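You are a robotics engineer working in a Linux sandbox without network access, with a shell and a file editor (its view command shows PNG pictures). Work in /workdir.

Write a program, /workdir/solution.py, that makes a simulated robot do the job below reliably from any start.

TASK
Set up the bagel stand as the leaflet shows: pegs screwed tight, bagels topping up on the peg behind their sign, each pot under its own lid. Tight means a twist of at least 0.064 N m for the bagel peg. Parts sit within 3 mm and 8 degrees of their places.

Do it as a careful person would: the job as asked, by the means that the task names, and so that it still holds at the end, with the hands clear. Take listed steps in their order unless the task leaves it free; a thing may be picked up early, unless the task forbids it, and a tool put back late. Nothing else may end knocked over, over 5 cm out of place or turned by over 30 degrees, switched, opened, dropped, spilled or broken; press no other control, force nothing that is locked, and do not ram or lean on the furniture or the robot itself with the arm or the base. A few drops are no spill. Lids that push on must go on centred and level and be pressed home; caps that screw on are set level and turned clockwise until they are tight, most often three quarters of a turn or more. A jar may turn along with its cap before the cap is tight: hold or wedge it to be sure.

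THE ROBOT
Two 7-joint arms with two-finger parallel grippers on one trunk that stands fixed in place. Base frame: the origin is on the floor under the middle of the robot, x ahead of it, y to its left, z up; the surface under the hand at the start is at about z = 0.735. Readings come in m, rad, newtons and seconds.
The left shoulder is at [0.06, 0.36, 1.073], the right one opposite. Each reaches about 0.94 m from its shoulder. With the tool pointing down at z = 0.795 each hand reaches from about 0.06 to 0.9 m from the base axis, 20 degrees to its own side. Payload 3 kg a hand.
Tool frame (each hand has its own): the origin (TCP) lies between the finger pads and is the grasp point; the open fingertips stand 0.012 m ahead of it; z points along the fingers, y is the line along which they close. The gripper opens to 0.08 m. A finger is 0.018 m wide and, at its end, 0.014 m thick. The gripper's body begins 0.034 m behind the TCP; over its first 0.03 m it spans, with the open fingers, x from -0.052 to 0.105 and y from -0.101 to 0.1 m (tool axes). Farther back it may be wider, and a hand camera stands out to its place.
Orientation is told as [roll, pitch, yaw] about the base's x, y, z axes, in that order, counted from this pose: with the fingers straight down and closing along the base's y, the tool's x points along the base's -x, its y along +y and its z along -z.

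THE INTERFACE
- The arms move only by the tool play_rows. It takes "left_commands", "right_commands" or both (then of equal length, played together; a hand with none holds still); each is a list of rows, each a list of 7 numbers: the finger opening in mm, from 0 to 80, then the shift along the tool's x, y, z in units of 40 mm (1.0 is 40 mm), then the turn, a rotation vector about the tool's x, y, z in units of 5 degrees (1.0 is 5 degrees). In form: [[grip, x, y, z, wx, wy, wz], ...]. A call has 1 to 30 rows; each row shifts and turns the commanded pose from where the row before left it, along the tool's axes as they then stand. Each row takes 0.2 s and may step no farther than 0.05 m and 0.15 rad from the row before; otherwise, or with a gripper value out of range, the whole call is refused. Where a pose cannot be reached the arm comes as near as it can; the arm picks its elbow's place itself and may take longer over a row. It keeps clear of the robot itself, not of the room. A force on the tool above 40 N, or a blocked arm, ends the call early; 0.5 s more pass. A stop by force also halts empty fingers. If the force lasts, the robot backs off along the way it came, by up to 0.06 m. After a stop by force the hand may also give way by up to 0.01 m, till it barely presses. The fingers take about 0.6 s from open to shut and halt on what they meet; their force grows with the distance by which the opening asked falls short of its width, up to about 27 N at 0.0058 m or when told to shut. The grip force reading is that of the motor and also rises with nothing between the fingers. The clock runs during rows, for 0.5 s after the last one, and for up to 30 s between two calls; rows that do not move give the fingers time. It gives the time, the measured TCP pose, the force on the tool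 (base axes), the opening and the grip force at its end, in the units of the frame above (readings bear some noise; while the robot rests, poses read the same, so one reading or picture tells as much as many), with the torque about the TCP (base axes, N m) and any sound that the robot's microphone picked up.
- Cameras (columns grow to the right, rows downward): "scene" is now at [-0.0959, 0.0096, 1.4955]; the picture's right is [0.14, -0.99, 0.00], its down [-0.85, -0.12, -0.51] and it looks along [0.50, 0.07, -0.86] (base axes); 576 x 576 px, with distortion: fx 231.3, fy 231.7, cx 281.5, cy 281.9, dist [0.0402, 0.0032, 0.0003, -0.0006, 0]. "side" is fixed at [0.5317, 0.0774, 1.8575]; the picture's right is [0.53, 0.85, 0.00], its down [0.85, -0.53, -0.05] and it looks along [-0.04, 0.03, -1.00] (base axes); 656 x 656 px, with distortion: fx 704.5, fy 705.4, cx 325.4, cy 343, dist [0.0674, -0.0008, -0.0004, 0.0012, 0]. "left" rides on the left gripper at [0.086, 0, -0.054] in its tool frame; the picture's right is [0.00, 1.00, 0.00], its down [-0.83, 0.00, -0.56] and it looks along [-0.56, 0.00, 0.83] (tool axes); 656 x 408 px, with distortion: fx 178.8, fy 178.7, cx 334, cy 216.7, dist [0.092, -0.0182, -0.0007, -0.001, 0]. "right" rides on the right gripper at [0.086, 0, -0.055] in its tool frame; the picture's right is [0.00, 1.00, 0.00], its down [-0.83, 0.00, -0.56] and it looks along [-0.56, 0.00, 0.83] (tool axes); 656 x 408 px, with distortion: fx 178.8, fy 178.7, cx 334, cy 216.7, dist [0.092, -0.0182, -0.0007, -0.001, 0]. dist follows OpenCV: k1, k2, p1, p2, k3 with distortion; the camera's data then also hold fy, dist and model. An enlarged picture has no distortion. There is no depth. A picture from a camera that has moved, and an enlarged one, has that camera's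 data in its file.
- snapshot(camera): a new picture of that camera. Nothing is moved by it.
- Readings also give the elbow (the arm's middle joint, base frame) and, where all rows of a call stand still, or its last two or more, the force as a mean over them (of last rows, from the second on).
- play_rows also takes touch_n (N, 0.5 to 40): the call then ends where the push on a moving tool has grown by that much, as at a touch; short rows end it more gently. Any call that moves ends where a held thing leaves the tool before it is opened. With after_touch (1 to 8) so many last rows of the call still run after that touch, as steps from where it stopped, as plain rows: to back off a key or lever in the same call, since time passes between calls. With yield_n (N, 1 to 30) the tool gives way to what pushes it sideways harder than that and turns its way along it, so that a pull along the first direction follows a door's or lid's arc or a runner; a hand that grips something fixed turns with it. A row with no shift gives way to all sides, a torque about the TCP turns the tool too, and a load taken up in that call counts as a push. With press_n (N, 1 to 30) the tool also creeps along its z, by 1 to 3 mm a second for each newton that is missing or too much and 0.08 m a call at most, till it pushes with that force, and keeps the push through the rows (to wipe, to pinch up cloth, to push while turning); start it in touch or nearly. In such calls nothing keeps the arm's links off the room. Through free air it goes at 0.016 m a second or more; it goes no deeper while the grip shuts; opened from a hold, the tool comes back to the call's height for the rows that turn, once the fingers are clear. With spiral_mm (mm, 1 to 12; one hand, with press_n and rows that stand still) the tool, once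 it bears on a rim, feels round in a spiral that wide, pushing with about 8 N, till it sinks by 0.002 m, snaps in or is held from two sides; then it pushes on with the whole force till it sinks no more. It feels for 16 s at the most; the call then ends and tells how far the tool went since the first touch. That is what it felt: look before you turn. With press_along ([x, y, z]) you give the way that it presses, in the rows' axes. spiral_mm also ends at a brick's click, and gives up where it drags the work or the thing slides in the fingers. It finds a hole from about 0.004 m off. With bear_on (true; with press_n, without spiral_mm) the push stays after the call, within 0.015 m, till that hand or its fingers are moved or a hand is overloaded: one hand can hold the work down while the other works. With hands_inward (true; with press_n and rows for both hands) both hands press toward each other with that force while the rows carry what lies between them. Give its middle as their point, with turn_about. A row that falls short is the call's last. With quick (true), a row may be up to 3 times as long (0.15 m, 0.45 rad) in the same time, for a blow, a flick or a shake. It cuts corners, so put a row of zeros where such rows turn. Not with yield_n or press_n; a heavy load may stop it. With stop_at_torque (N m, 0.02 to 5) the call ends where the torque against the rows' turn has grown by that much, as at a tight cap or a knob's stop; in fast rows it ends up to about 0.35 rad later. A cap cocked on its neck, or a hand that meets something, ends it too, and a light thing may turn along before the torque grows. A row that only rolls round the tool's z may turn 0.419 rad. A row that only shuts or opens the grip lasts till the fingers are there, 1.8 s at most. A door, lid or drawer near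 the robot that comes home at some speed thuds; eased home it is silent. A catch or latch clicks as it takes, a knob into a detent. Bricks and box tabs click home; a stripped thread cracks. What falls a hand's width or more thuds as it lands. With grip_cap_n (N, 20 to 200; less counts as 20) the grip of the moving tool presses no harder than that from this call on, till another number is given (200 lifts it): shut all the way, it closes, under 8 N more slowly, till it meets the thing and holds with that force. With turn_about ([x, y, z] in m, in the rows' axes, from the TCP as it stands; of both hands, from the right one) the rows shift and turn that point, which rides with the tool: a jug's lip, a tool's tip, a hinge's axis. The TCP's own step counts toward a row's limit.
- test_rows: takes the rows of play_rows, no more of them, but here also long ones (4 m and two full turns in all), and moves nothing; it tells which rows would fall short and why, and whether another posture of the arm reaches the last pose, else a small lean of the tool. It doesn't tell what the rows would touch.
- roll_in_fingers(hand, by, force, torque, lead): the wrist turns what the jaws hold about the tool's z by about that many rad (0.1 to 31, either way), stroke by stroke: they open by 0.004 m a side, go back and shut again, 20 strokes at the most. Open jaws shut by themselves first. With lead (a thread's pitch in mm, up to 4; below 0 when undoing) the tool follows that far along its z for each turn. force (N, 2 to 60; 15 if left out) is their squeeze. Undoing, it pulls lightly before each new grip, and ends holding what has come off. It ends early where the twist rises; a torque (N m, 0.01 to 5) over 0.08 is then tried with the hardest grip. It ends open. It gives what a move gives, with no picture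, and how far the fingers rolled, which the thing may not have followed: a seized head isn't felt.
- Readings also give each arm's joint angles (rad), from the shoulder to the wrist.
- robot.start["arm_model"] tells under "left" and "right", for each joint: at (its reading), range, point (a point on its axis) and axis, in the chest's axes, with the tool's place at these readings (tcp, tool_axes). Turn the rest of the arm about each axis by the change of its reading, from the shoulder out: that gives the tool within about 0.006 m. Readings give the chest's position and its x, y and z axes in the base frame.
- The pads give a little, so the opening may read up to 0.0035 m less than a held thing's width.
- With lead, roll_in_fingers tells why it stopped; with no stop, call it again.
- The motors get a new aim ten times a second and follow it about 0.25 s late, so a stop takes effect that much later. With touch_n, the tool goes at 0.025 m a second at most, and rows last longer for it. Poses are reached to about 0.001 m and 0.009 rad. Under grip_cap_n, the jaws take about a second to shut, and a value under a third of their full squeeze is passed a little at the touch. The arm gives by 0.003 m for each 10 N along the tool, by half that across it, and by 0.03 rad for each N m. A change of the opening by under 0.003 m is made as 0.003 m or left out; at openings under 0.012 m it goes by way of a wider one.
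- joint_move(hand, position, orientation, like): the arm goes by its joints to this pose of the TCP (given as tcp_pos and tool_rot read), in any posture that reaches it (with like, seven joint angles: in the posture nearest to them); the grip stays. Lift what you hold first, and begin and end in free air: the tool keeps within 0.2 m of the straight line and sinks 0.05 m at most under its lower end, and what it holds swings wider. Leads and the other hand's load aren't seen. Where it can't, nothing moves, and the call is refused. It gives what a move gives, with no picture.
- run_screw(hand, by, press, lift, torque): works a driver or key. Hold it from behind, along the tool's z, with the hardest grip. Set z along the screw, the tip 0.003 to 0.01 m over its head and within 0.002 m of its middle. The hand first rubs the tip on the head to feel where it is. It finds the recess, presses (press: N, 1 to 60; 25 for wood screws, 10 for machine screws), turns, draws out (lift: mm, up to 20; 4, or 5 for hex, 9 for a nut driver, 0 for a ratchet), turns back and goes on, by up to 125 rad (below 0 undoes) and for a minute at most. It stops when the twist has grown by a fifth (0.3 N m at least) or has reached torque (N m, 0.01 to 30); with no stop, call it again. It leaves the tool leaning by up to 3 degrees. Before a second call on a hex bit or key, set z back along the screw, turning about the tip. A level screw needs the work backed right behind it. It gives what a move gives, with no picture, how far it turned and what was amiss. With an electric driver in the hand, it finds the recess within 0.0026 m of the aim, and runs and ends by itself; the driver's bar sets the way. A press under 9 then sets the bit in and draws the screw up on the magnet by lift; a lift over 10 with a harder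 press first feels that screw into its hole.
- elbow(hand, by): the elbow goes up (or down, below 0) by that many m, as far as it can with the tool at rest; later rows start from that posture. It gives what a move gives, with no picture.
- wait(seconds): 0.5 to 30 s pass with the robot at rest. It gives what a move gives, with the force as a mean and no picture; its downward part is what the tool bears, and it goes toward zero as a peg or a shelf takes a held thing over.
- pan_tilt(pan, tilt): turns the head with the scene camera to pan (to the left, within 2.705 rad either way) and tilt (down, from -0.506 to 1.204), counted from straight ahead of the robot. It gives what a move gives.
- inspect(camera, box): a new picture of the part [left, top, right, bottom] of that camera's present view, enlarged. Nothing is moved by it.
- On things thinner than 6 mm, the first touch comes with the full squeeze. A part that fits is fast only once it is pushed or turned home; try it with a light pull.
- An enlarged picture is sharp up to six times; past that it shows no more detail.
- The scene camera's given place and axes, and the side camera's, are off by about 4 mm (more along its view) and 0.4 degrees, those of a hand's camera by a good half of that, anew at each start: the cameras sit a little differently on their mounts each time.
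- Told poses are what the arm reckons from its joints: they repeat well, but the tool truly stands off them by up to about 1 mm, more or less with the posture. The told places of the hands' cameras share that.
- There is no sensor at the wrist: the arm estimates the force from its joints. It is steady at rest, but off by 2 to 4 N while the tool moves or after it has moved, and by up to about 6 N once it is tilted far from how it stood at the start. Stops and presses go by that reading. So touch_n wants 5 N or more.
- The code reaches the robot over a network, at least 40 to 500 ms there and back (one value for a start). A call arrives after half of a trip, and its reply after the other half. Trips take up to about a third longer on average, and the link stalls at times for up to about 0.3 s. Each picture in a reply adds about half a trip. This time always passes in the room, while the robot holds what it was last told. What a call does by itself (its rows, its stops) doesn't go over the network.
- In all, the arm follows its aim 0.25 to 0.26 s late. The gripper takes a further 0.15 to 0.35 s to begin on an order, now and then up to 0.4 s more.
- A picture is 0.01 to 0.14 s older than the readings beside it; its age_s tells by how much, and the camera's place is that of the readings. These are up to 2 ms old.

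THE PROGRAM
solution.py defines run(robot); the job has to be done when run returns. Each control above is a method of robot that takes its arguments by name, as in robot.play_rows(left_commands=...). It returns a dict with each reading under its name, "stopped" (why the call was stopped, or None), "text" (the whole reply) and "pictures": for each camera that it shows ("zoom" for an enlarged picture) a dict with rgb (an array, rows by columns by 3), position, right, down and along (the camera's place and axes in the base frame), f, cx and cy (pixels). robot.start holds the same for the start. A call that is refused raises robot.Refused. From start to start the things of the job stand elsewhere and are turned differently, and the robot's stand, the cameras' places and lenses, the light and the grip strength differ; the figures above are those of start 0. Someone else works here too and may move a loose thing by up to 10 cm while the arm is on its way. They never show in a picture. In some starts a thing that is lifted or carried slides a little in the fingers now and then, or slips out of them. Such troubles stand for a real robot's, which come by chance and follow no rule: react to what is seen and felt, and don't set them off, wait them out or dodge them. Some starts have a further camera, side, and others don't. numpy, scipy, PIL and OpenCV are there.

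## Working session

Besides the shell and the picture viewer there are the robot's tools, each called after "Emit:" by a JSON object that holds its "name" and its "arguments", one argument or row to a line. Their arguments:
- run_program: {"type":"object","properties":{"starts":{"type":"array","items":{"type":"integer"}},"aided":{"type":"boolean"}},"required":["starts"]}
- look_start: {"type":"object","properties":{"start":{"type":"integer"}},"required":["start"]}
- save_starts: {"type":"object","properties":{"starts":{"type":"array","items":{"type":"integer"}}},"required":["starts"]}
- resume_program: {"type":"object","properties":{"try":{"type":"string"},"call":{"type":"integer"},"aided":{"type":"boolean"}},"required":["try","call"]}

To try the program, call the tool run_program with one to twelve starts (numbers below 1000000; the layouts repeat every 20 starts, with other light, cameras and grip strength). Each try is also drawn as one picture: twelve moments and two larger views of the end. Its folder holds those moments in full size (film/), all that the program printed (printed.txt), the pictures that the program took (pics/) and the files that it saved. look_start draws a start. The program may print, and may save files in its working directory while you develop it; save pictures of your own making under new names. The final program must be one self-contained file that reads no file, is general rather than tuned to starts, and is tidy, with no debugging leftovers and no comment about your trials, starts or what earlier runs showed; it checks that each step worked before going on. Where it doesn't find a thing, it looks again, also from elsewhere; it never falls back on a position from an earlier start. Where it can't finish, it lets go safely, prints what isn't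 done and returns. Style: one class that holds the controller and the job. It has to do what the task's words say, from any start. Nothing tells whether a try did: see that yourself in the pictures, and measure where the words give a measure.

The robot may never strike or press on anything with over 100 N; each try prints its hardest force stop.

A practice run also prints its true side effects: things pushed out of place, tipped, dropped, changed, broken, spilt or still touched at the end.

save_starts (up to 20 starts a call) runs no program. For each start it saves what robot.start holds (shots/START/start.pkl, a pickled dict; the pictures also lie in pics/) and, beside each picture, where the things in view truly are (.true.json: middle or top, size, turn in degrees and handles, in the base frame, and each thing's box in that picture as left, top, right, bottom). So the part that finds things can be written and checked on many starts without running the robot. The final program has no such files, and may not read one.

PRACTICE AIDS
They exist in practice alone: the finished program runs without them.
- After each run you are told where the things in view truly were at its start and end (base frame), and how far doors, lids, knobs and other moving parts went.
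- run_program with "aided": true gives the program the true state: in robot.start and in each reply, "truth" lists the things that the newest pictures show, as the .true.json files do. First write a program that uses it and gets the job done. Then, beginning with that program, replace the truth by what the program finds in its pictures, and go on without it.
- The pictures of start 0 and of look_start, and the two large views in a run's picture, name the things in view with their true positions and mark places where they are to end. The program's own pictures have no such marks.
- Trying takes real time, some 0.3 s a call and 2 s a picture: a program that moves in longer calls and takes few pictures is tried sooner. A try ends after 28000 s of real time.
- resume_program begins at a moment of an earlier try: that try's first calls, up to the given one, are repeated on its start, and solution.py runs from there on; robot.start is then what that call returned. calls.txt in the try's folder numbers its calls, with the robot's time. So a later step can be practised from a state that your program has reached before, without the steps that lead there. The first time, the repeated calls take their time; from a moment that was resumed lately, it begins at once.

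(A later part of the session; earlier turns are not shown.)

Emit:
{"name": "run_program", "arguments": {
  "starts": [102,104,106],
  "aided": true
}}

```text
start 102: the program ran to its end; ended at 562 s after 333 calls; force stops 0; side effects: none; picture: runs/026_start102/film.png
truly, at the start (base frame, m): bagel board middle [0.516, 0.158, 0.751], turned 95.0 degrees; sesame bagel middle [0.537, 0.509, 0.752], turned -105.0 degrees; sesame bagel middle [0.476, 0.617, 0.752], turned -35.0 degrees; sesame bagel middle [0.599, 0.401, 0.752], turned 35.0 degrees; sesame sign middle [0.63, -0.185, 0.752], turned -60.0 degrees; poppy bagel middle [0.645, 0.57, 0.752], turned -80.0 degrees; poppy bagel middle [0.453, 0.532, 0.752], turned -10.0 degrees; poppy bagel middle [0.514, 0.424, 0.752], turned 60.0 degrees; poppy sign middle [0.666, -0.109, 0.752], turned -123.0 degrees; onion bagel middle [0.429, 0.447, 0.752], turned -55.0 degrees; onion bagel middle [0.561, 0.593, 0.752], turned 15.0 degrees; onion bagel middle [0.622, 0.485, 0.752], turned 85.0 degrees; onion sign middle [0.609, -0.047, 0.752], turned -79.0 degrees; blue spread pot middle [0.533, -0.2, 0.752], turned -74.0 degrees; blue pot lid middle [0.407, -0.052, 0.748], turned -96.0 degrees; green spread pot middle [0.506, -0.052, 0.752], turned -13.0 degrees
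truly, at the end (base frame, m): bagel board middle [0.516, 0.158, 0.751], turned 95.0 degrees; sesame bagel middle [0.537, 0.509, 0.752], turned -105.0 degrees; sesame bagel middle [0.55, -0.363, 0.745], turned -32.0 degrees; sesame bagel middle [0.599, 0.401, 0.752], turned 35.0 degrees; sesame sign middle [0.63, -0.185, 0.752], turned -60.0 degrees; poppy bagel middle [0.645, 0.57, 0.752], turned -80.0 degrees; poppy bagel middle [0.453, 0.532, 0.752], turned -10.0 degrees; poppy bagel middle [0.514, 0.424, 0.752], turned 60.0 degrees; poppy sign middle [0.666, -0.109, 0.752], turned -123.0 degrees; onion bagel middle [0.429, 0.447, 0.752], turned -55.0 degrees; onion bagel middle [0.561, 0.593, 0.752], turned 15.0 degrees; onion bagel middle [0.622, 0.485, 0.752], turned 85.0 degrees; onion sign middle [0.609, -0.047, 0.752], turned -79.0 degrees; blue spread pot middle [0.483, -0.217, 0.752], turned -159.0 degrees; blue pot lid middle [0.457, -0.328, 0.748], turned 154.0 degrees; green spread pot middle [0.506, -0.052, 0.752], turned -13.0 degrees
[True, True, True, True, False]

start 104: the program ran to its end; ended at 761 s after 450 calls; force stops 0; side effects: none; picture: runs/026_start104/film.png
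truly, at the start (base frame, m): bagel board middle [0.581, 0.111, 0.751], turned -98.0 degrees; sesame bagel middle [0.585, 0.461, 0.752], turned -72.0 degrees; sesame bagel middle [0.474, 0.518, 0.752], turned -2.0 degrees; sesame bagel middle [0.696, 0.404, 0.752], turned 68.0 degrees; sesame sign middle [0.696, -0.109, 0.752], turned -66.0 degrees; poppy bagel middle [0.642, 0.571, 0.752], turned -47.0 degrees; poppy bagel middle [0.501, 0.434, 0.752], turned 23.0 degrees; poppy bagel middle [0.612, 0.377, 0.752], turned 93.0 degrees; poppy sign middle [0.555, -0.296, 0.752], turned -64.0 degrees; onion bagel middle [0.528, 0.35, 0.752], turned -22.0 degrees; onion bagel middle [0.558, 0.545, 0.752], turned 48.0 degrees; onion bagel middle [0.669, 0.488, 0.752], turned 118.0 degrees; onion sign middle [0.654, -0.126, 0.752], turned -100.0 degrees; blue spread pot middle [0.586, -0.218, 0.752], turned -77.0 degrees; blue pot lid middle [0.453, -0.106, 0.748], turned -80.0 degrees; green spread pot middle [0.544, -0.142, 0.752], turned -98.0 degrees
truly, at the end (base frame, m): bagel board middle [0.581, 0.111, 0.751], turned -98.0 degrees; sesame bagel middle [0.614, -0.099, 0.745], turned 168.0 degrees; sesame bagel middle [0.474, 0.518, 0.752], turned -2.0 degrees; sesame bagel middle [0.696, 0.404, 0.752], turned 68.0 degrees; sesame sign middle [0.696, -0.109, 0.752], turned -66.0 degrees; poppy bagel middle [0.642, 0.571, 0.752], turned -47.0 degrees; poppy bagel middle [0.501, 0.434, 0.752], turned 23.0 degrees; poppy bagel middle [0.612, 0.377, 0.752], turned 93.0 degrees; poppy sign middle [0.555, -0.296, 0.752], turned -64.0 degrees; onion bagel middle [0.528, 0.35, 0.752], turned -22.0 degrees; onion bagel middle [0.558, 0.545, 0.752], turned 48.0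 degrees; onion bagel middle [0.669, 0.488, 0.752], turned 118.0 degrees; onion sign middle [0.656, -0.127, 0.752], turned -97.0 degrees; blue spread pot middle [0.537, -0.222, 0.759], turned -142.0 degrees; blue pot lid middle [0.474, -0.105, 0.76], turned 141.0 degrees; green spread pot middle [0.544, -0.142, 0.752], turned -98.0 degrees
[True, True, True, False, False]

start 106: the program ran to its end; ended at 597 s after 331 calls; force stops 0; side effects: none; picture: runs/026_start106/film.png
truly, at the start (base frame, m): bagel board middle [0.646, 0.253, 0.751], turned -92.0 degrees; sesame bagel middle [0.626, 0.566, 0.752], turned -89.0 degrees; sesame bagel middle [0.537, 0.652, 0.752], turned -19.0 degrees; sesame bagel middle [0.716, 0.479, 0.752], turned 51.0 degrees; sesame sign middle [0.791, -0.028, 0.752], turned -115.0 degrees; poppy bagel middle [0.713, 0.655, 0.752], turned -64.0 degrees; poppy bagel middle [0.538, 0.564, 0.752], turned 6.0 degrees; poppy bagel middle [0.628, 0.478, 0.752], turned 76.0 degrees; poppy sign middle [0.705, -0.126, 0.752], turned -117.0 degrees; onion bagel middle [0.54, 0.476, 0.752], turned -39.0 degrees; onion bagel middle [0.625, 0.654, 0.752], turned 31.0 degrees; onion bagel middle [0.714, 0.567, 0.752], turned 101.0 degrees; onion sign middle [0.733, 0.049, 0.752], turned -68.0 degrees; blue spread pot middle [0.611, -0.102, 0.752], turned -114.0 degrees; blue pot lid middle [0.488, 0.125, 0.748], turned 84.0 degrees; green spread pot middle [0.618, -0.012, 0.752], turned -98.0 degrees
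truly, at the end (base frame, m): bagel board middle [0.646, 0.253, 0.751], turned -92.0 degrees; sesame bagel middle [0.517, -0.269, 0.745], turned -162.0 degrees; sesame bagel middle [0.537, 0.652, 0.752], turned -19.0 degrees; sesame bagel middle [0.716, 0.479, 0.752], turned 51.0 degrees; sesame sign middle [0.791, -0.028, 0.752], turned -115.0 degrees; poppy bagel middle [0.713, 0.655, 0.752], turned -64.0 degrees; poppy bagel middle [0.538, 0.564, 0.752], turned 6.0 degrees; poppy bagel middle [0.628, 0.478, 0.752], turned 76.0 degrees; poppy sign middle [0.705, -0.126, 0.752], turned -117.0 degrees; onion bagel middle [0.54, 0.476, 0.752], turned -39.0 degrees; onion bagel middle [0.625, 0.654, 0.752], turned 31.0 degrees; onion bagel middle [0.714, 0.567, 0.752], turned 101.0 degrees; onion sign middle [0.733, 0.049, 0.752], turned -68.0 degrees; blue spread pot middle [0.579, -0.114, 0.752], turned 150.0 degrees; blue pot lid middle [0.633, -0.268, 0.76], turned 156.0 degrees; green spread pot middle [0.618, -0.012, 0.752], turned -98.0 degrees
[True, True, True, True, False]
```

```bash
cd /workdir; cat b.sh; wc -l dev/geo.py dev/vis.py dev/find.py dev/arm.py dev/job.py dev/dbg.py; ls runs | tail -20; cat dev/x11.py; cat dev/xa.py
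```

```text
#!/bin/bash
# b.sh extra...  -> solution.py
cd /workdir; cat dev/geo.py dev/vis.py dev/find.py dev/arm.py dev/job.py "$@" > solution.py; python -c "import ast;ast.parse(open('/workdir/solution.py').read())"
  149 dev/geo.py
  189 dev/vis.py
  146 dev/find.py
  104 dev/arm.py
  949 dev/job.py
   50 dev/dbg.py
 1587 total
023_start122
023_start123
023_start124
023_start125
023_start126
023_start127
023_start128
023_start129
023_start130
023_start131
024_start0
025_start107
025_start123
025_start124
025_start126
025_start128
025_start130
026_start102
026_start104
026_start106
# righting test: each thing is first turned over on purpose (as if it lay upside down), then stood up again
def stand_up(j, step, thing, rounds=6):
    j.candidates = lambda s: [thing] if thing.pose is not None else []
    for _ in range(rounds):
        try:
            if thing.pose is None: j.search(lambda: thing.pose is not None, 0.2)
            if thing.state == "dropped": j.examine(thing)
            if thing.state == "standing": return True
            plan = j.fetch(step); j.set_down(plan.put.tool @ inverse(j.load.taken))
        except j.troubles as t:
            j.log("REPORT", str(t)[:150]); j.succeeds("recover", j.recover, step)
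    return False
def run(robot):
    j = Debug(robot); j.reports = -99
    try:
        j.survey(); j.keep(); out = []
        for k in (12, 0, 9, 15, 17):
            step = j.steps[k]; thing = BagelStand.candidates(j, step)[0]
            j.log("STEP", k, step.name); j.keep()
            j.candidates = lambda s: [thing]
            hand = "left" if thing.pose[1, 3] > 0.1 else "right"; j.make_way_for(hand)
            j.locate([j.look_from(hand, middle_of(thing), 0.14, 0, 0.14)], thing, 0.02)
            thing.state = "askew"; keep = lie_of
            globals()["lie_of"] = lambda t: (keep(t)[0], np.pi)
            try:
                for _ in range(3):
                    plan = j.fetch(step); j.set_down(plan.put.tool @ inverse(j.load.taken))
                    if plan.via is None: break
                    thing.state = "askew"
            except j.troubles as t:
                j.log("REPORT", "setup", str(t)[:150]); j.succeeds("recover", j.recover, step); thing.state = "dropped"
            globals()["lie_of"] = keep
            j.log("TURNED"); out.append(stand_up(j, step, thing)); del j.candidates
        print(out)
    except Exception:
        j.log("CRASH", _tb.format_exc()); print("CRASH")
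    j.dump()
def run(robot):
    j = Debug(robot)
    try:
        j.work()
    except Exception:
        j.log("CRASH", _tb.format_exc()); print("CRASH")
    j.dump()
```

```bash
cd /workdir; cat dev/job.py
```

```text
# ---------------------------------------------------------------- the job

FLAVOURS = ("sesame", "poppy", "onion")
POT_COLOURS = ("blue", "green")
SLOT_DEPTH, WELL_DEPTH = 7, 7

# The ways to hold each kind of thing: the hand's turn against it (degrees), its width there and the
# height of the fingertips over its foot (mm).
GRIPS = {"peg": [(0, 13, 69)], "bagel": [(0, 60, 1.6)], "sign": [(90, 50, 20), (90, 50, 25), (0, 10, 20)],
         "pot": [(0, 48, 17)], "lid": [(0, 15, 13)]}
# The angles by which each kind of thing may lie tipped after a fall.
TIPS = {"peg": (0, 99.6), "bagel": (0,), "sign": (0, 90), "pot": (0, 90, 180), "lid": (0, 138)}
# How it is stood up again: the height and width at which it is held (mm), the most that it is turned at
# one go (degrees), and from how high it then tips over by itself (mm).
RIGHTING = {"peg": (60, 13, 100, 0), "bagel": (10, 60, 108, 15), "sign": (24, 50, 90, 0),
            "pot": (24, 48, 90, 0), "lid": (7.5, 50, 90, 5)}
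TILTS = (0, -12, 12, -22, 22, -32, 32, 38, 44, -42)
TURNS = np.array([upright((0, 0, 0), turn * DEG) for turn in range(0, 360, 15)])
PAST_PEG = (38, 44)  # with these tilts the hand's body goes down beside a peg
SLACK = {"peg": 7, "bagel": 6, "sign": 1.5, "pot": 3, "lid": 5}  # mm short of home at which a thing is in
SURE = {"peg": 0.6, "bagel": 0.3, "sign": 0.78, "pot": 0.62, "lid": 0.62}  # share of edges that shows it in place
GRIP_CAP = 32  # N; the pads then slip on a peg's shaft before its thread can strip
PEG_TORQUE = 0.1
ROOMY = 12 * MM
MOST_TRIES = 8
SIGN_SHADE = 0.4 * MM  # a slot lies this much farther from the hand's camera than its shaded rim shows
BAGEL_SHADE = 1.7 * MM  # and a held bagel this much nearer, by the sine of the hand's tilt
FEELS = np.array([(0, 0, 0), (0, 0, 0), (0, -1, 0), (0, 1, 0), (1, 0, 0), (-1, 0, 0), (0, -2, 0), (0, 2, 0)]) * 0.9 * MM


def new_thing(kind, colour, pose=None):
    """Its state is "standing", "dropped" (not yet known how it lies) or "askew" (known to lie amiss)."""
    return Record(kind=kind, shape=SHAPES[kind], colour=colour, pose=pose, flavour=None, rough=True, placed=False,
                  state="standing")


def middle_of(thing):
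    return apply(thing.pose, thing.shape.height / 2 * UP)


def top_of(thing):
    return apply(thing.pose, thing.shape.hull)[:, 2].max()


def foot_of(thing):
    return apply(thing.pose, thing.shape.hull)[:, 2].min()


def lie_of(thing):
    """The level axis that a thing has tipped about, and by how much."""
    hinge = unit(np.cross(UP, thing.pose[:3, 2]) + [1e-6, 0, 0])
    if thing.kind == "sign":
        hinge = unit(thing.pose[:3, 0] * [1, 1, 0]) * np.sign(thing.pose[:3, 0] @ hinge)
    return hinge, np.arccos(np.clip(thing.pose[2, 2], -1, 1))


def laid(shape, turn, spot):
    """The pose of a shape that is turned so, with its middle over a spot and its lowest point at that height."""
    return frame(turn, spot - np.r_[turn[:2, 2] * shape.height / 2, (shape.hull @ turn[2]).min()])


def is_close(pose, other, shift, turn):
    return length(pose[:3, 3] - other[:3, 3]) < shift and length(spin_of(pose[:3, :3].T @ other[:3, :3])) < turn


def table_grid(xs, ys):
    return np.dstack(np.meshgrid(xs, ys, TABLE)).reshape(-1, 3)


def resting_turns(kind, tip=0):
    if kind == "leaflet":
        return [spin(yaw * DEG * UP) @ spin([58.5 * DEG, 0, 0]) for yaw in range(-130, -49, 8)]
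    span = {"board": 180, "sign": 180, "tray": 90}.get(kind, 360 if tip % 180 else 1)
    return [spin(yaw * DEG * UP) @ spin([tip * DEG, 0, 0]) for yaw in range(0, span, 15)]


def grasps_of(thing, tilt):
    """The tool's poses in a thing's own frame, with the thing's width between the fingers."""
    rise, back = 9 * np.cos(tilt) + 7 * abs(np.sin(tilt)), frame(origin=-3 * MM * UP)
    if thing.state != "askew":
        return [(tool_pose((tips + rise) * MM * UP, turn * DEG, tilt) @ back, width * MM)
                for turn, width, tips in GRIPS[thing.kind]]
    height, width = RIGHTING[thing.kind][:2]
    heading, grasps = bearing(lie_of(thing)[0]), []
    ways = [(height, width * MM, turn) for turn in (90, -90)]
    if thing.kind == "sign":
        breadth = np.ptp(apply(upright((0, 0, 0), -heading) @ thing.pose, thing.shape.hull)[:, 1])
        ways += [(17, breadth, turn) for turn in (0, 180)]
    for height, width, turn in ways:
        point = apply(thing.pose, height * MM * UP)
        point[2] = max(point[2], foot_of(thing) + (1.6 + rise) * MM)
        grasps.append((inverse(thing.pose) @ tool_pose(point, heading + turn * DEG, tilt) @ back, width))
    return grasps


class BagelStand:
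    """The controller of both arms and the cameras, and the job that they do."""

    def __init__(self, robot):
        self.robot, self.state = robot, robot.start
        self.opening = {hand: 80 * MM for hand in SIDES}
        self.cameras = {}
        for name in ("scene", *SIDES):
            picture = robot.start["pictures"][name]
            mount = inverse(self.tool(name)) @ self.camera_pose(picture)
            self.cameras[name] = Record(lens=picture, told=mount, mount=mount, table=None)
        self.leaflet, self.board, self.tray = self.fixtures = [new_thing(kind, kind) for kind in FIXTURES]
        self.parts = ([new_thing("bagel", "dough") for _ in range(9)]
                      + [new_thing(kind, colour) for kind in ("pot", "lid") for colour in POT_COLOURS]
                      + [new_thing("peg", "beech") for _ in range(3)]
                      + [new_thing("sign", flavour) for flavour in FLAVOURS])
        self.table = self.outline = self.load = self.busy_hand = None
        self.bare = table_grid(np.linspace(0.45, 0.9, 25), np.linspace(-0.4, 0.8, 50))
        self.shunned, self.surveyed = [], False
        self.steps = self.make_steps()
        self.troubles = (RuntimeError, robot.Refused)

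    # ------------------------------------------------------------ moving

    def note(self, *words):
        pass

    def report(self, text):
        print(text)

    def call(self, control, **arguments):
        reply = getattr(self.robot, control)(**arguments)
        if "left_tcp_pos" in reply:
            self.state = reply
            if self.load:
                self.load.thing.pose = self.tool(self.load.hand) @ inverse(self.load.grasp)
        return reply

    def tool(self, hand):
        if hand not in SIDES:
            return np.eye(4)
        return frame(Rotation.from_euler("xyz", self.state[hand + "_tool_rot"]).as_matrix() @ DOWN,
                     self.state[hand + "_tcp_pos"])

    def move(self, hand, poses, pace=0.048, **options):
        """Takes the hand through the poses; returns why it was stopped, if it was."""
        if self.load and self.load.hand == hand:
            pace = min(pace, 0.032)
        alarms = 0
        while poses:
            rows, stopped = make_rows(self.tool(hand), poses[:24], self.opening[hand], pace), None
            while rows and not stopped:
                stopped = self.call("play_rows", **{hand + "_commands": rows[:30]}, **options)["stopped"]
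                rows = rows[30:]
            if not stopped:
                poses = poses[24:]
            elif "left the tool" in stopped and self.load and alarms < 4 and self.is_holding():
                alarms += 1
                poses = poses[np.argmin([length(pose[:3, 3] - self.tool(hand)[:3, 3]) for pose in poses]):]
            else:
                return stopped
        return None

    def move_freely(self, hand, poses):
        stopped = self.move(hand, poses)
        if stopped:
            raise RuntimeError(f"the {hand} hand was stopped: {stopped}")
        if length(self.tool(hand)[:3, 3] - poses[-1][:3, 3]) > 10 * MM:
            self.shunned.append((hand, poses[-1]))
            raise RuntimeError(f"the {hand} hand fell short")

    def settle(self, hand, pose):
        """Eases the hand to a pose till it stands true; returns whether it met something."""
        for _ in range(3):
            if self.move(hand, [pose], touch_n=5):
                return True
            if length(self.tool(hand)[:2, 3] - pose[:2, 3]) < 0.45 * MM:
                break
        return False

    def set_fingers(self, hand, opening):
        self.opening[hand] = min(opening, 80 * MM)
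        self.call("play_rows", **{hand + "_commands": [[self.opening[hand] / MM, 0, 0, 0, 0, 0, 0]]}, grip_cap_n=GRIP_CAP)

    def travel(self, hand, goal):
        """Takes the hand and its load to the goal, no higher than it takes to pass well over everything."""
        pieces, points = hand_pieces(self.opening[hand]), self.obstacles()
        if self.load and self.load.hand == hand:
            hull = self.load.thing.shape.hull
            box = np.array(np.meshgrid(*zip(hull.min(0), hull.max(0)))).reshape(3, -1).T
            pieces = pieces + [convex(apply(inverse(self.load.grasp), box))]
        path = swing(hand, self.tool(hand), goal)
        ends = [clearance(hand, pose, pieces, points, TABLE) for pose in (path[0], goal)]
        margins = np.full(len(path), 20 * MM)
        for index, pose in enumerate(path):
            for end, gap in zip((path[0], goal), ends):
                margins[index] = min(margins[index], gap - MM + length(pose[:3, 3] - end[:3, 3]) / 5)
        heights = []
        for pose, margin in zip(path, margins):
            while pose[2, 3] < 1.1 and clearance(hand, pose, pieces, points, TABLE) < margin:
                pose = shifted(pose, 10 * MM * UP)
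            heights.append(pose[2, 3])
        needed = np.pad(np.where(heights > np.array([pose[2, 3] for pose in path]), heights, 0), 1)
        heights = np.max([heights, needed[:-2], needed[2:]], axis=0)
        heights = np.minimum(np.maximum.accumulate(heights), np.maximum.accumulate(heights[::-1])[::-1])
        raised = [shifted(pose, (height - pose[2, 3]) * UP) for pose, height in zip(path, heights)]
        self.move_freely(hand, [pose for pose in raised[:1] if pose[2, 3] > path[0][2, 3]] + raised[1:]
                         + [goal] * int(raised[-1][2, 3] > goal[2, 3] + MM))
        self.note("joints", hand, np.array(self.state[hand + "_joint angles"]), np.array(posture_of(hand, goal).angles), float(self.elbow_aside(hand)))
        if self.elbow_aside(hand) > 0.06:
            self.call("elbow", hand=hand, by=0.3)
            self.note("elbowed", np.array(self.state[hand + "_joint angles"]), float(self.elbow_aside(hand)), (self.tool(hand)[:3, 3] - goal[:3, 3]) / MM)

    def elbow_aside(self, hand):
        """How far the elbow stands out of the upright plane through the shoulder and the wrist."""
        aside = unit(np.cross(UP, posture_of(hand, self.tool(hand)).wrist))
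        return abs((self.state[hand + "_elbow"] - SHOULDERS[hand]) @ aside)

    def unwind(self, hand):
        """High above the table, puts back the shoulder's joints, which wind up against each other as the hand works."""
        if abs(self.state[hand + "_joint angles"][2]) > 0.6:
            offset = (self.tool(hand)[:3, 3] - SHOULDERS[hand]) * [1, 1, 0]
            twist = np.clip(twist_of(hand, self.tool(hand)), -1.5, 1.5)
            high = tool_pose(SHOULDERS[hand] + np.clip(length(offset), 0.32, 0.55) * unit(offset) + 0.07 * UP,
                             bearing(offset) + twist - SIDES[hand] * 45 * DEG)
            self.succeeds("rising", self.travel, hand, high)
            if self.tool(hand)[2, 3] > 1.05:
                self.succeeds("unwinding", self.call, "joint_move", hand=hand, position=high[:3, 3].tolist(),
                              orientation=[0, 0, yaw_of(high)], like=np.array(posture_of(hand, high).angles).tolist())
                self.note("unwound", np.array(self.state[hand + "_joint angles"]))

    def rest(self, hand):
        if length(self.tool(hand)[:3, 3] - REST[hand][:3, 3]) > 0.02:
            self.unwind(hand)
            self.travel(hand, REST[hand])
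            self.unwind(hand)

    def make_way_for(self, hand):
        self.busy_hand = hand
        self.rest("left" if hand == "right" else "right")

    def reaches(self, hand, tool):
        """Asks the arm itself whether it can get to this pose."""
        path = swing(hand, self.tool(hand), shifted(tool, 0.08 * UP))
        rows = make_rows(self.tool(hand), path[1::3] + [path[-1], tool], self.opening[hand], 1.0, 1.0)
        text = self.call("test_rows", **{hand + "_commands": rows})["text"]
        if "every row is in reach" in text:
            return True
        self.note("BEYOND", hand, tool[:3, 3], text[:150])
        self.shunned.append((hand, tool))
        return False

    # ------------------------------------------------------------ seeing

    @staticmethod
    def camera_pose(picture):
        axes = np.array([picture["right"], picture["down"], picture["along"]]).T
        return frame(Rotation.from_matrix(axes).as_matrix(), picture["position"])

    def look(self, name, point, radius):
        """An enlarged picture of what lies within the radius of a point."""
        camera = self.cameras[name]
        size = np.array(camera.lens["rgb"].shape[1::-1])
        local = apply(inverse(self.tool(name) @ camera.mount), point)
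        half = np.clip(camera.lens["f"] * radius / length(local) / size[0], 1 / 12, 1 / 2) * size
        middle = camera.lens["f"] * local[:2] / max(local[2], 0.01) + [camera.lens["cx"], camera.lens["cy"]]
        middle = np.clip(middle, half, size - half)
        picture = self.call("inspect", camera=name,
                            box=np.r_[middle - half, middle + half].astype(int).tolist())["pictures"]["zoom"]
        tool = self.camera_pose(picture) @ inverse(camera.told)
        view = Record(image=np.log(cv2.GaussianBlur(picture["rgb"].astype(np.float32), (0, 0), 0.8) + 12),
                      pose=tool @ camera.mount, tool=tool, focal=picture["f"],
                      centre=np.array([picture["cx"], picture["cy"]]), maps={}, table=self.outline,
                      fingers=hand_pieces(self.state[name + "_gripper_width"])[:7] if name in SIDES else [])
        if camera.table is None:
            self.learn_table_tone(name, [view])
        view.tones = tones(view.image) - camera.table
        return view

    def learn_table_tone(self, name, views):
        self.cameras[name].table = commonest_tone(views, self.bare)
        for view in views:
            view.tones = tones(view.image) - self.cameras[name].table

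    def things(self, *but):
        return [thing for thing in self.fixtures + self.parts
                if thing.pose is not None and not any(thing is other for other in but)]

    def around(self, thing):
        return [other for other in self.things(thing, self.tray)
                if other.kind in FIXTURES or length(middle_of(other) - middle_of(thing)) < 0.25]

    def support(self, points):
        """The height of the table, the tray or the board under these points."""
        heights = np.full(points.shape[:-1], TABLE)
        for base in (self.tray, self.board):
            if base.pose is not None:
< truncated lines 295-683 >
...g[hand] = plan.pick.width + 16 * MM
        self.move_freely(hand, [shifted(tool, (clear + 6 * MM) * UP)])
        seen = self.locate([self.look(hand, middle_of(thing), 0.085)], thing, 0.006)
        if not seen or length(apply(thing.pose, grip) - tool[:3, 3]) > 5 * MM:
            self.move_freely(hand, [shifted(self.tool(hand), 50 * MM * UP)])
            return False
        tool = frame(tool[:3, :3], apply(thing.pose, grip))
        if (self.move(hand, [shifted(tool, clear * UP), shifted(tool, 3 * MM * UP)], touch_n=6)
                or self.move(hand, [tool], pace=MM, touch_n=6)):
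            self.note("touched", (self.tool(hand)[:3, 3] - tool[:3, 3]) / MM)
            if self.tool(hand)[2, 3] - tool[2, 3] > 8 * MM:
                self.shunned.append((hand, tool))
                raise RuntimeError("the fingers met something on their way down")
        grasp = inverse(thing.pose) @ self.tool(hand)
        self.load = Record(hand=hand, thing=thing, width=plan.pick.width, grasp=grasp, taken=grasp, source=thing.pose)
        if thing.kind == "bagel":
            self.cradle(hand, plan.pick.width)
        else:
            self.set_fingers(hand, 0)
        self.note("grip", self.state[hand + "_gripper_width"] / MM, self.state[hand + "_gripper_force"], (self.tool(hand)[:3, 3] - tool[:3, 3]) / MM)
        if not self.is_holding():
            raise RuntimeError("the fingers missed it")
        self.move_freely(hand, [shifted(self.tool(hand), self.lift_for(thing) * UP)])
        if thing.state == "standing":
            self.check_load(self.look(hand, middle_of(thing), 0.085))
        return True

    @staticmethod
    def lift_for(thing):
        """Things are carried low, so that they stay upright if they slip; one to be turned needs room for that."""
        return 20 * MM if thing.state == "standing" else 40 * MM

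    def cradle(self, hand, width):
        """Grips a soft thing lightly. The jaws' least step, made from just clear of it, goes past what is asked;
        asked for less than its width, they would squeeze with 20 N."""
        for wanted in (2.8, 2.3, 2, 1.6, 1.2, 1, 1, 1):
            self.set_fingers(hand, width + 0.8 * MM)
            clear, touch = self.grip(hand)
            for step in (1.9 * MM, 2.2 * MM, 2.6 * MM) if touch < 0.6 else ():
                self.set_fingers(hand, clear - step)
                if self.grip(hand)[0] < clear - MM:
                    break
            first = self.grip(hand)[1]
            self.call("wait", seconds=0.5 if first < 7 else 1.5)
            held, force = self.grip(hand)
            self.note("cradle", width / MM, clear / MM, touch, held / MM, first, force)
            if touch < 0.6 and wanted < (first + force) / 2 < 7 and force > 1:
                self.opening[hand] = held - 0.3 * MM
                return
            width = max(held, clear - 3 * MM) + min(force, 3) * 0.4 * MM
            self.set_fingers(hand, width + 6.5 * MM)

    def grip(self, hand):
        return self.state[hand + "_gripper_width"], self.state[hand + "_gripper_force"]

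    def is_holding(self):
        for _ in range(3):
            width, force = self.grip(self.load.hand)
            if -7 * MM < width - self.load.width < 2.5 * MM and force > 0.45:
                return True
            self.call("wait", seconds=0.5)
        return False

    def check_load(self, view):
        """Makes sure that the load is still held, and well enough to be put in its place."""
        if not self.is_holding():
            raise RuntimeError("it slipped out of the fingers")
        lean = 3 * DEG if self.load.thing.kind == "peg" else 10 * DEG
        if not (self.measure_load(view) and is_close(self.load.grasp, self.load.taken, 5 * MM, 25 * DEG)
                and length(self.load.grasp[2, :3] - self.load.taken[2, :3]) < lean):
            raise RuntimeError("it slid in the fingers")

    def tool_for(self, goal):
        """The tool's pose that brings the load to the goal with the least turn."""
        thing = self.load.thing
        turn = wrap(2 * (yaw_of(thing.pose) - yaw_of(goal))) / 2 if thing.kind == "sign" else 0
        return upright(goal[:3, 3], yaw_of(thing.pose) - turn) @ self.load.grasp

    def let_go(self):
        """Opens the fingers and draws the hand up and clear."""
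        hand, thing, width = self.load.hand, self.load.thing, self.load.width
        self.load = None
        self.set_fingers(hand, max(width, self.state[hand + "_gripper_width"]) + 8 * MM)
        if self.tool(hand)[2, 2] > -np.cos(50 * DEG):
            self.move(hand, [shifted(self.tool(hand), 10 * MM * UP - 35 * MM * self.tool(hand)[:3, 2])], touch_n=8)
        tool = self.tool(hand)
        self.move(hand, [shifted(tool, max(top_of(thing) + 45 * MM - tool[2, 3], 45 * MM) * UP)])

    def set_down(self, spot):
        """Stands the load on the table, in about this pose."""
        hand, thing = self.load.hand, self.load.thing
        tool = spot @ self.load.taken
        self.travel(hand, shifted(tool, self.lift_for(thing) * UP))
        if thing.state == "standing" and self.is_holding() and self.measure_load(self.look(hand, middle_of(thing), 0.085)):
            level, site = self.tool_for(spot), self.site(thing, spot)
            if clearance(hand, level, hand_pieces(self.load.width + 8 * MM), site.points, site.floor) > 2 * MM:
                tool = level
        self.move(hand, [shifted(tool, max(self.tool(hand)[2, 3] - tool[2, 3], 8 * MM) * UP),
                         shifted(tool, -0.5 * MM * UP)], touch_n=5)
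        if thing.state == "standing":
            thing.pose = upright(np.r_[thing.pose[:2, 3], spot[2, 3]], yaw_of(thing.pose))
        else:
            thing.state = "dropped"
        self.let_go()

    def aim(self, step):
        """Measures the load and the board in one picture; returns the tool's pose that joins them."""
        entry = apply(self.board.pose, step.place[:3, 3] + step.depth * UP)
        view = self.look(self.load.hand, (entry + middle_of(self.load.thing)) / 2, 0.12)
        self.check_load(view)
        return self.tool_for(self.measure_board(view, entry) @ step.place)

    def insert(self, plan, step):
        """Lowers the load into its place; where it stands on the rim, feels for the place close by."""
        hand = self.load.hand
        self.travel(hand, shifted(plan.put.tool, (step.hover + 16 * MM - plan.fall) * UP))
        self.move_freely(hand, [shifted(self.aim(step), step.hover * UP)])
        for aside in FEELS:
            tool = shifted(self.aim(step), self.board.pose[:3, :3] @ aside)
            shade = SIGN_SHADE if step.kind == "sign" else BAGEL_SHADE * tool[2, 0] * (step.kind == "bagel")
            tool = shifted(tool, -shade * tool[:3, 0] * [1, 1, 0])
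            halts = [step.depth + 3 * MM] + [plan.fall + 4 * MM] * (step.kind == "bagel")
            self.note("entry", aside / MM)
            stopped = (any(self.settle(hand, shifted(tool, height * UP)) for height in halts)
                       or self.move(hand, [shifted(tool, (plan.fall - step.beyond) * UP)], pace=1.5 * MM, touch_n=5))
            self.note("seated", bool(stopped), (self.tool(hand)[:3, 3] - tool[:3, 3]) / MM, np.array(self.state[hand + "_force"]))
            if not self.is_holding():
                raise RuntimeError("it slipped out of the fingers")
            short = self.tool(hand)[2, 3] - tool[2, 3]
            if short < step.slack + plan.fall:
                return
            self.move_freely(hand, [shifted(self.tool(hand), (step.hover + MM - short) * UP)])
        raise RuntimeError("it does not go into its place")

    def screw(self, hand):
        """Turns the peg on its stud till the twist rises at once, then once more with the fingers shut hard."""
        for _ in range(7):
            reply = self.call("roll_in_fingers", hand=hand, by=12, torque=PEG_TORQUE, lead=1.0)
            self.note("roll", self.tool(hand)[:3, 3], reply["fingers rolled"], reply["strokes"])
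            if reply["stopped"] and reply["fingers rolled"] < 2:
                break
        else:
            raise RuntimeError("it does not get tight")
        ahead = np.clip(twist_of(hand, self.tool(hand)) + 2.3, 0, 1.6)
        self.move_freely(hand, [self.tool(hand) @ upright((0, 0, 0), ahead - 1.6)])
        self.set_fingers(hand, 0)
        self.call("play_rows", **{hand + "_commands": [[0, 0, 0, 0, 0, 0, 0.1 / (5 * DEG)]] * 16})

    def press(self, hand):
        before = self.tool(hand)[2, 3]
        self.call("play_rows", **{hand + "_commands": [[self.opening[hand] / MM, 0, 0, 0, 0, 0, 0]] * 8}, press_n=15,
                  press_along=(-self.tool(hand)[2, :3]).tolist())
        self.note("pressed", (self.tool(hand)[2, 3] - before) / MM, np.array(self.state[hand + "_force"]))

    def confirm(self, hand, thing, step):
        """Looks at a thing that should be in its place now, in doubt from other sides; if it is, the step is done."""
        thing.placed, thing.state, step.thing = True, "standing", thing
        for turn in (None, 100, -10):
            thing.pose = self.board.pose @ step.place
            view = self.look(hand, middle_of(thing), 0.12) if turn is None else self.look_from(
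                hand, middle_of(thing), 0.1, SIDES[hand] * turn * DEG, 0.13)
            thing.pose = goal = self.measure_board(view, middle_of(thing)) @ step.place
            share = fit_edges([view], thing, self.around(thing), [2 * MM, 2 * MM, 3 * MM], [2 * DEG] * 3, 6 * MM)
            offset = inverse(goal) @ thing.pose
            self.note("placed", step.name, float(share), *map(float, match_of(view, thing, self.things(thing))), offset[:3, 3] / MM, spin_of(offset[:3, :3]) / DEG)
            if share > SURE[thing.kind] and is_close(thing.pose, goal, 5 * MM, 6 * DEG):
                thing.pose = goal
                return
        if thing.kind != "peg":
            thing.placed, thing.state, step.thing = False, "dropped", None
        raise RuntimeError("it does not sit in its place")

    # ------------------------------------------------------------ the steps

    @staticmethod
    def make_steps():
        def step(kind, label, place, rise, depth, tilts=TILTS, after=None):
            return Record(kind=kind, label=label, name=f"{label} {kind}", place=upright(place + rise * MM * UP),
                          depth=depth * MM, beyond=0 if kind == "bagel" else 2 * MM, tilts=tilts, after=after,
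                          hover=(depth + (14 if kind == "sign" else 6)) * MM, slack=SLACK[kind] * MM,
                          fall=(53 - rise) * MM * (kind == "bagel"), thing=None, tries=0)

        steps = [step("peg", "beech", stud, 0, 8, (0,)) for stud in STUDS]
        for rise, tilts in ((13, PAST_PEG), (33, PAST_PEG), (53, TILTS)):
            steps += [step("bagel", flavour, stud, rise, 95 - rise, tilts, below)
                      for flavour, stud, below in zip(FLAVOURS, STUDS, steps[-3:])]
        steps += [step("sign", flavour, slot, -SLOT_DEPTH, SLOT_DEPTH) for flavour, slot in zip(FLAVOURS, SLOTS)]
        steps += [step("pot", colour, well, -WELL_DEPTH, WELL_DEPTH) for colour, well in zip(POT_COLOURS, WELLS)]
        return steps + [step("lid", colour, well, 28 - WELL_DEPTH, 6, after=pot)
                        for colour, well, pot in zip(POT_COLOURS, WELLS, steps[-2:])]

    def candidates(self, step):
        """The things that may do for a step. One that has fallen comes first, as it may lie in the way."""
        things = [thing for thing in self.loose() if thing.kind == step.kind
                  and (step.label in (thing.colour, thing.flavour) or thing.flavour == "plain")]
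        fallen = [thing for thing in things if thing.state != "standing" and step.tries < 5]
        return [thing for thing in fallen or things if thing.pose is not None]

    def do_step(self, step):
        if not self.candidates(step):
            self.search(lambda: self.candidates(step), 0.2)
        for _ in range(7):
            plan = self.fetch(step)
            if plan.via is None and plan.thing.state == "standing":
                break
            self.set_down(plan.put.tool @ inverse(self.load.taken))
        else:
            raise RuntimeError("it cannot be brought nearer")
        hand = plan.pick.hand
        self.insert(plan, step)
        if step.kind == "peg":
            plan.thing.placed, step.tries = True, MOST_TRIES  # once it is on its thread it must not be pulled
            self.screw(hand)
        if step.kind == "lid":
            self.press(hand)
        self.let_go()
        self.confirm(hand, plan.thing, step)

    def put_back(self):
        """Stands the load where it came from, or else lowers it where it is."""
        try:
            self.set_down(self.load.source)
        except self.troubles:
            if self.load and self.is_holding():
                tool = self.tool(self.load.hand)
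                self.move(self.load.hand, [shifted(tool, (TABLE + 15 * MM - tool[2, 3]) * UP)], touch_n=5)

    def recover(self, step):
        """Puts back what the hand still holds, sees whether what it lost fell into place, and draws it clear."""
        if self.load and not self.load.thing.placed and self.is_holding():
            self.put_back()
        if self.load:
            hand, thing, spot = self.load.hand, self.load.thing, middle_of(self.load.thing)
            thing.pose, thing.state = upright(np.r_[spot[:2], self.support(spot[None])], yaw_of(thing.pose)), "dropped"
            self.let_go()
            if step.kind != "peg" and length(spot[:2] - (self.board.pose @ step.place)[:2, 3]) < 15 * MM:
                self.confirm(hand, thing, step)
        elif self.busy_hand:
            tool = self.tool(self.busy_hand)
            self.move(self.busy_hand, [shifted(tool, max(TABLE + 0.14 - tool[2, 3], 0) * UP)])

    def succeeds(self, name, action, *arguments, **options):
        try:
            action(*arguments, **options)
            return True
        except self.troubles as trouble:
            self.report(f"{name}: {trouble}")
            return False

    def next_step(self):
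        return next((step for step in self.steps
                     if not step.thing and step.tries < MOST_TRIES and (step.after is None or step.after.thing)), None)

    def work(self):
        while step := self.next_step():
            if not self.surveyed and not any(self.succeeds("survey", self.survey) for _ in range(3)):
                break
            if step.tries in (0, 4):
                self.shunned = []
            step.tries += 1
            if not self.succeeds(step.name, self.do_step, step):
                self.succeeds(step.name, self.recover, step)
                self.surveyed &= step.tries != 4
        for hand in SIDES:
            self.succeeds("hands clear", self.rest, hand)
        missing = [step.name for step in self.steps if not step.thing]
        self.report("not done: " + ", ".join(missing) if missing else "the bagel stand is set up")
```

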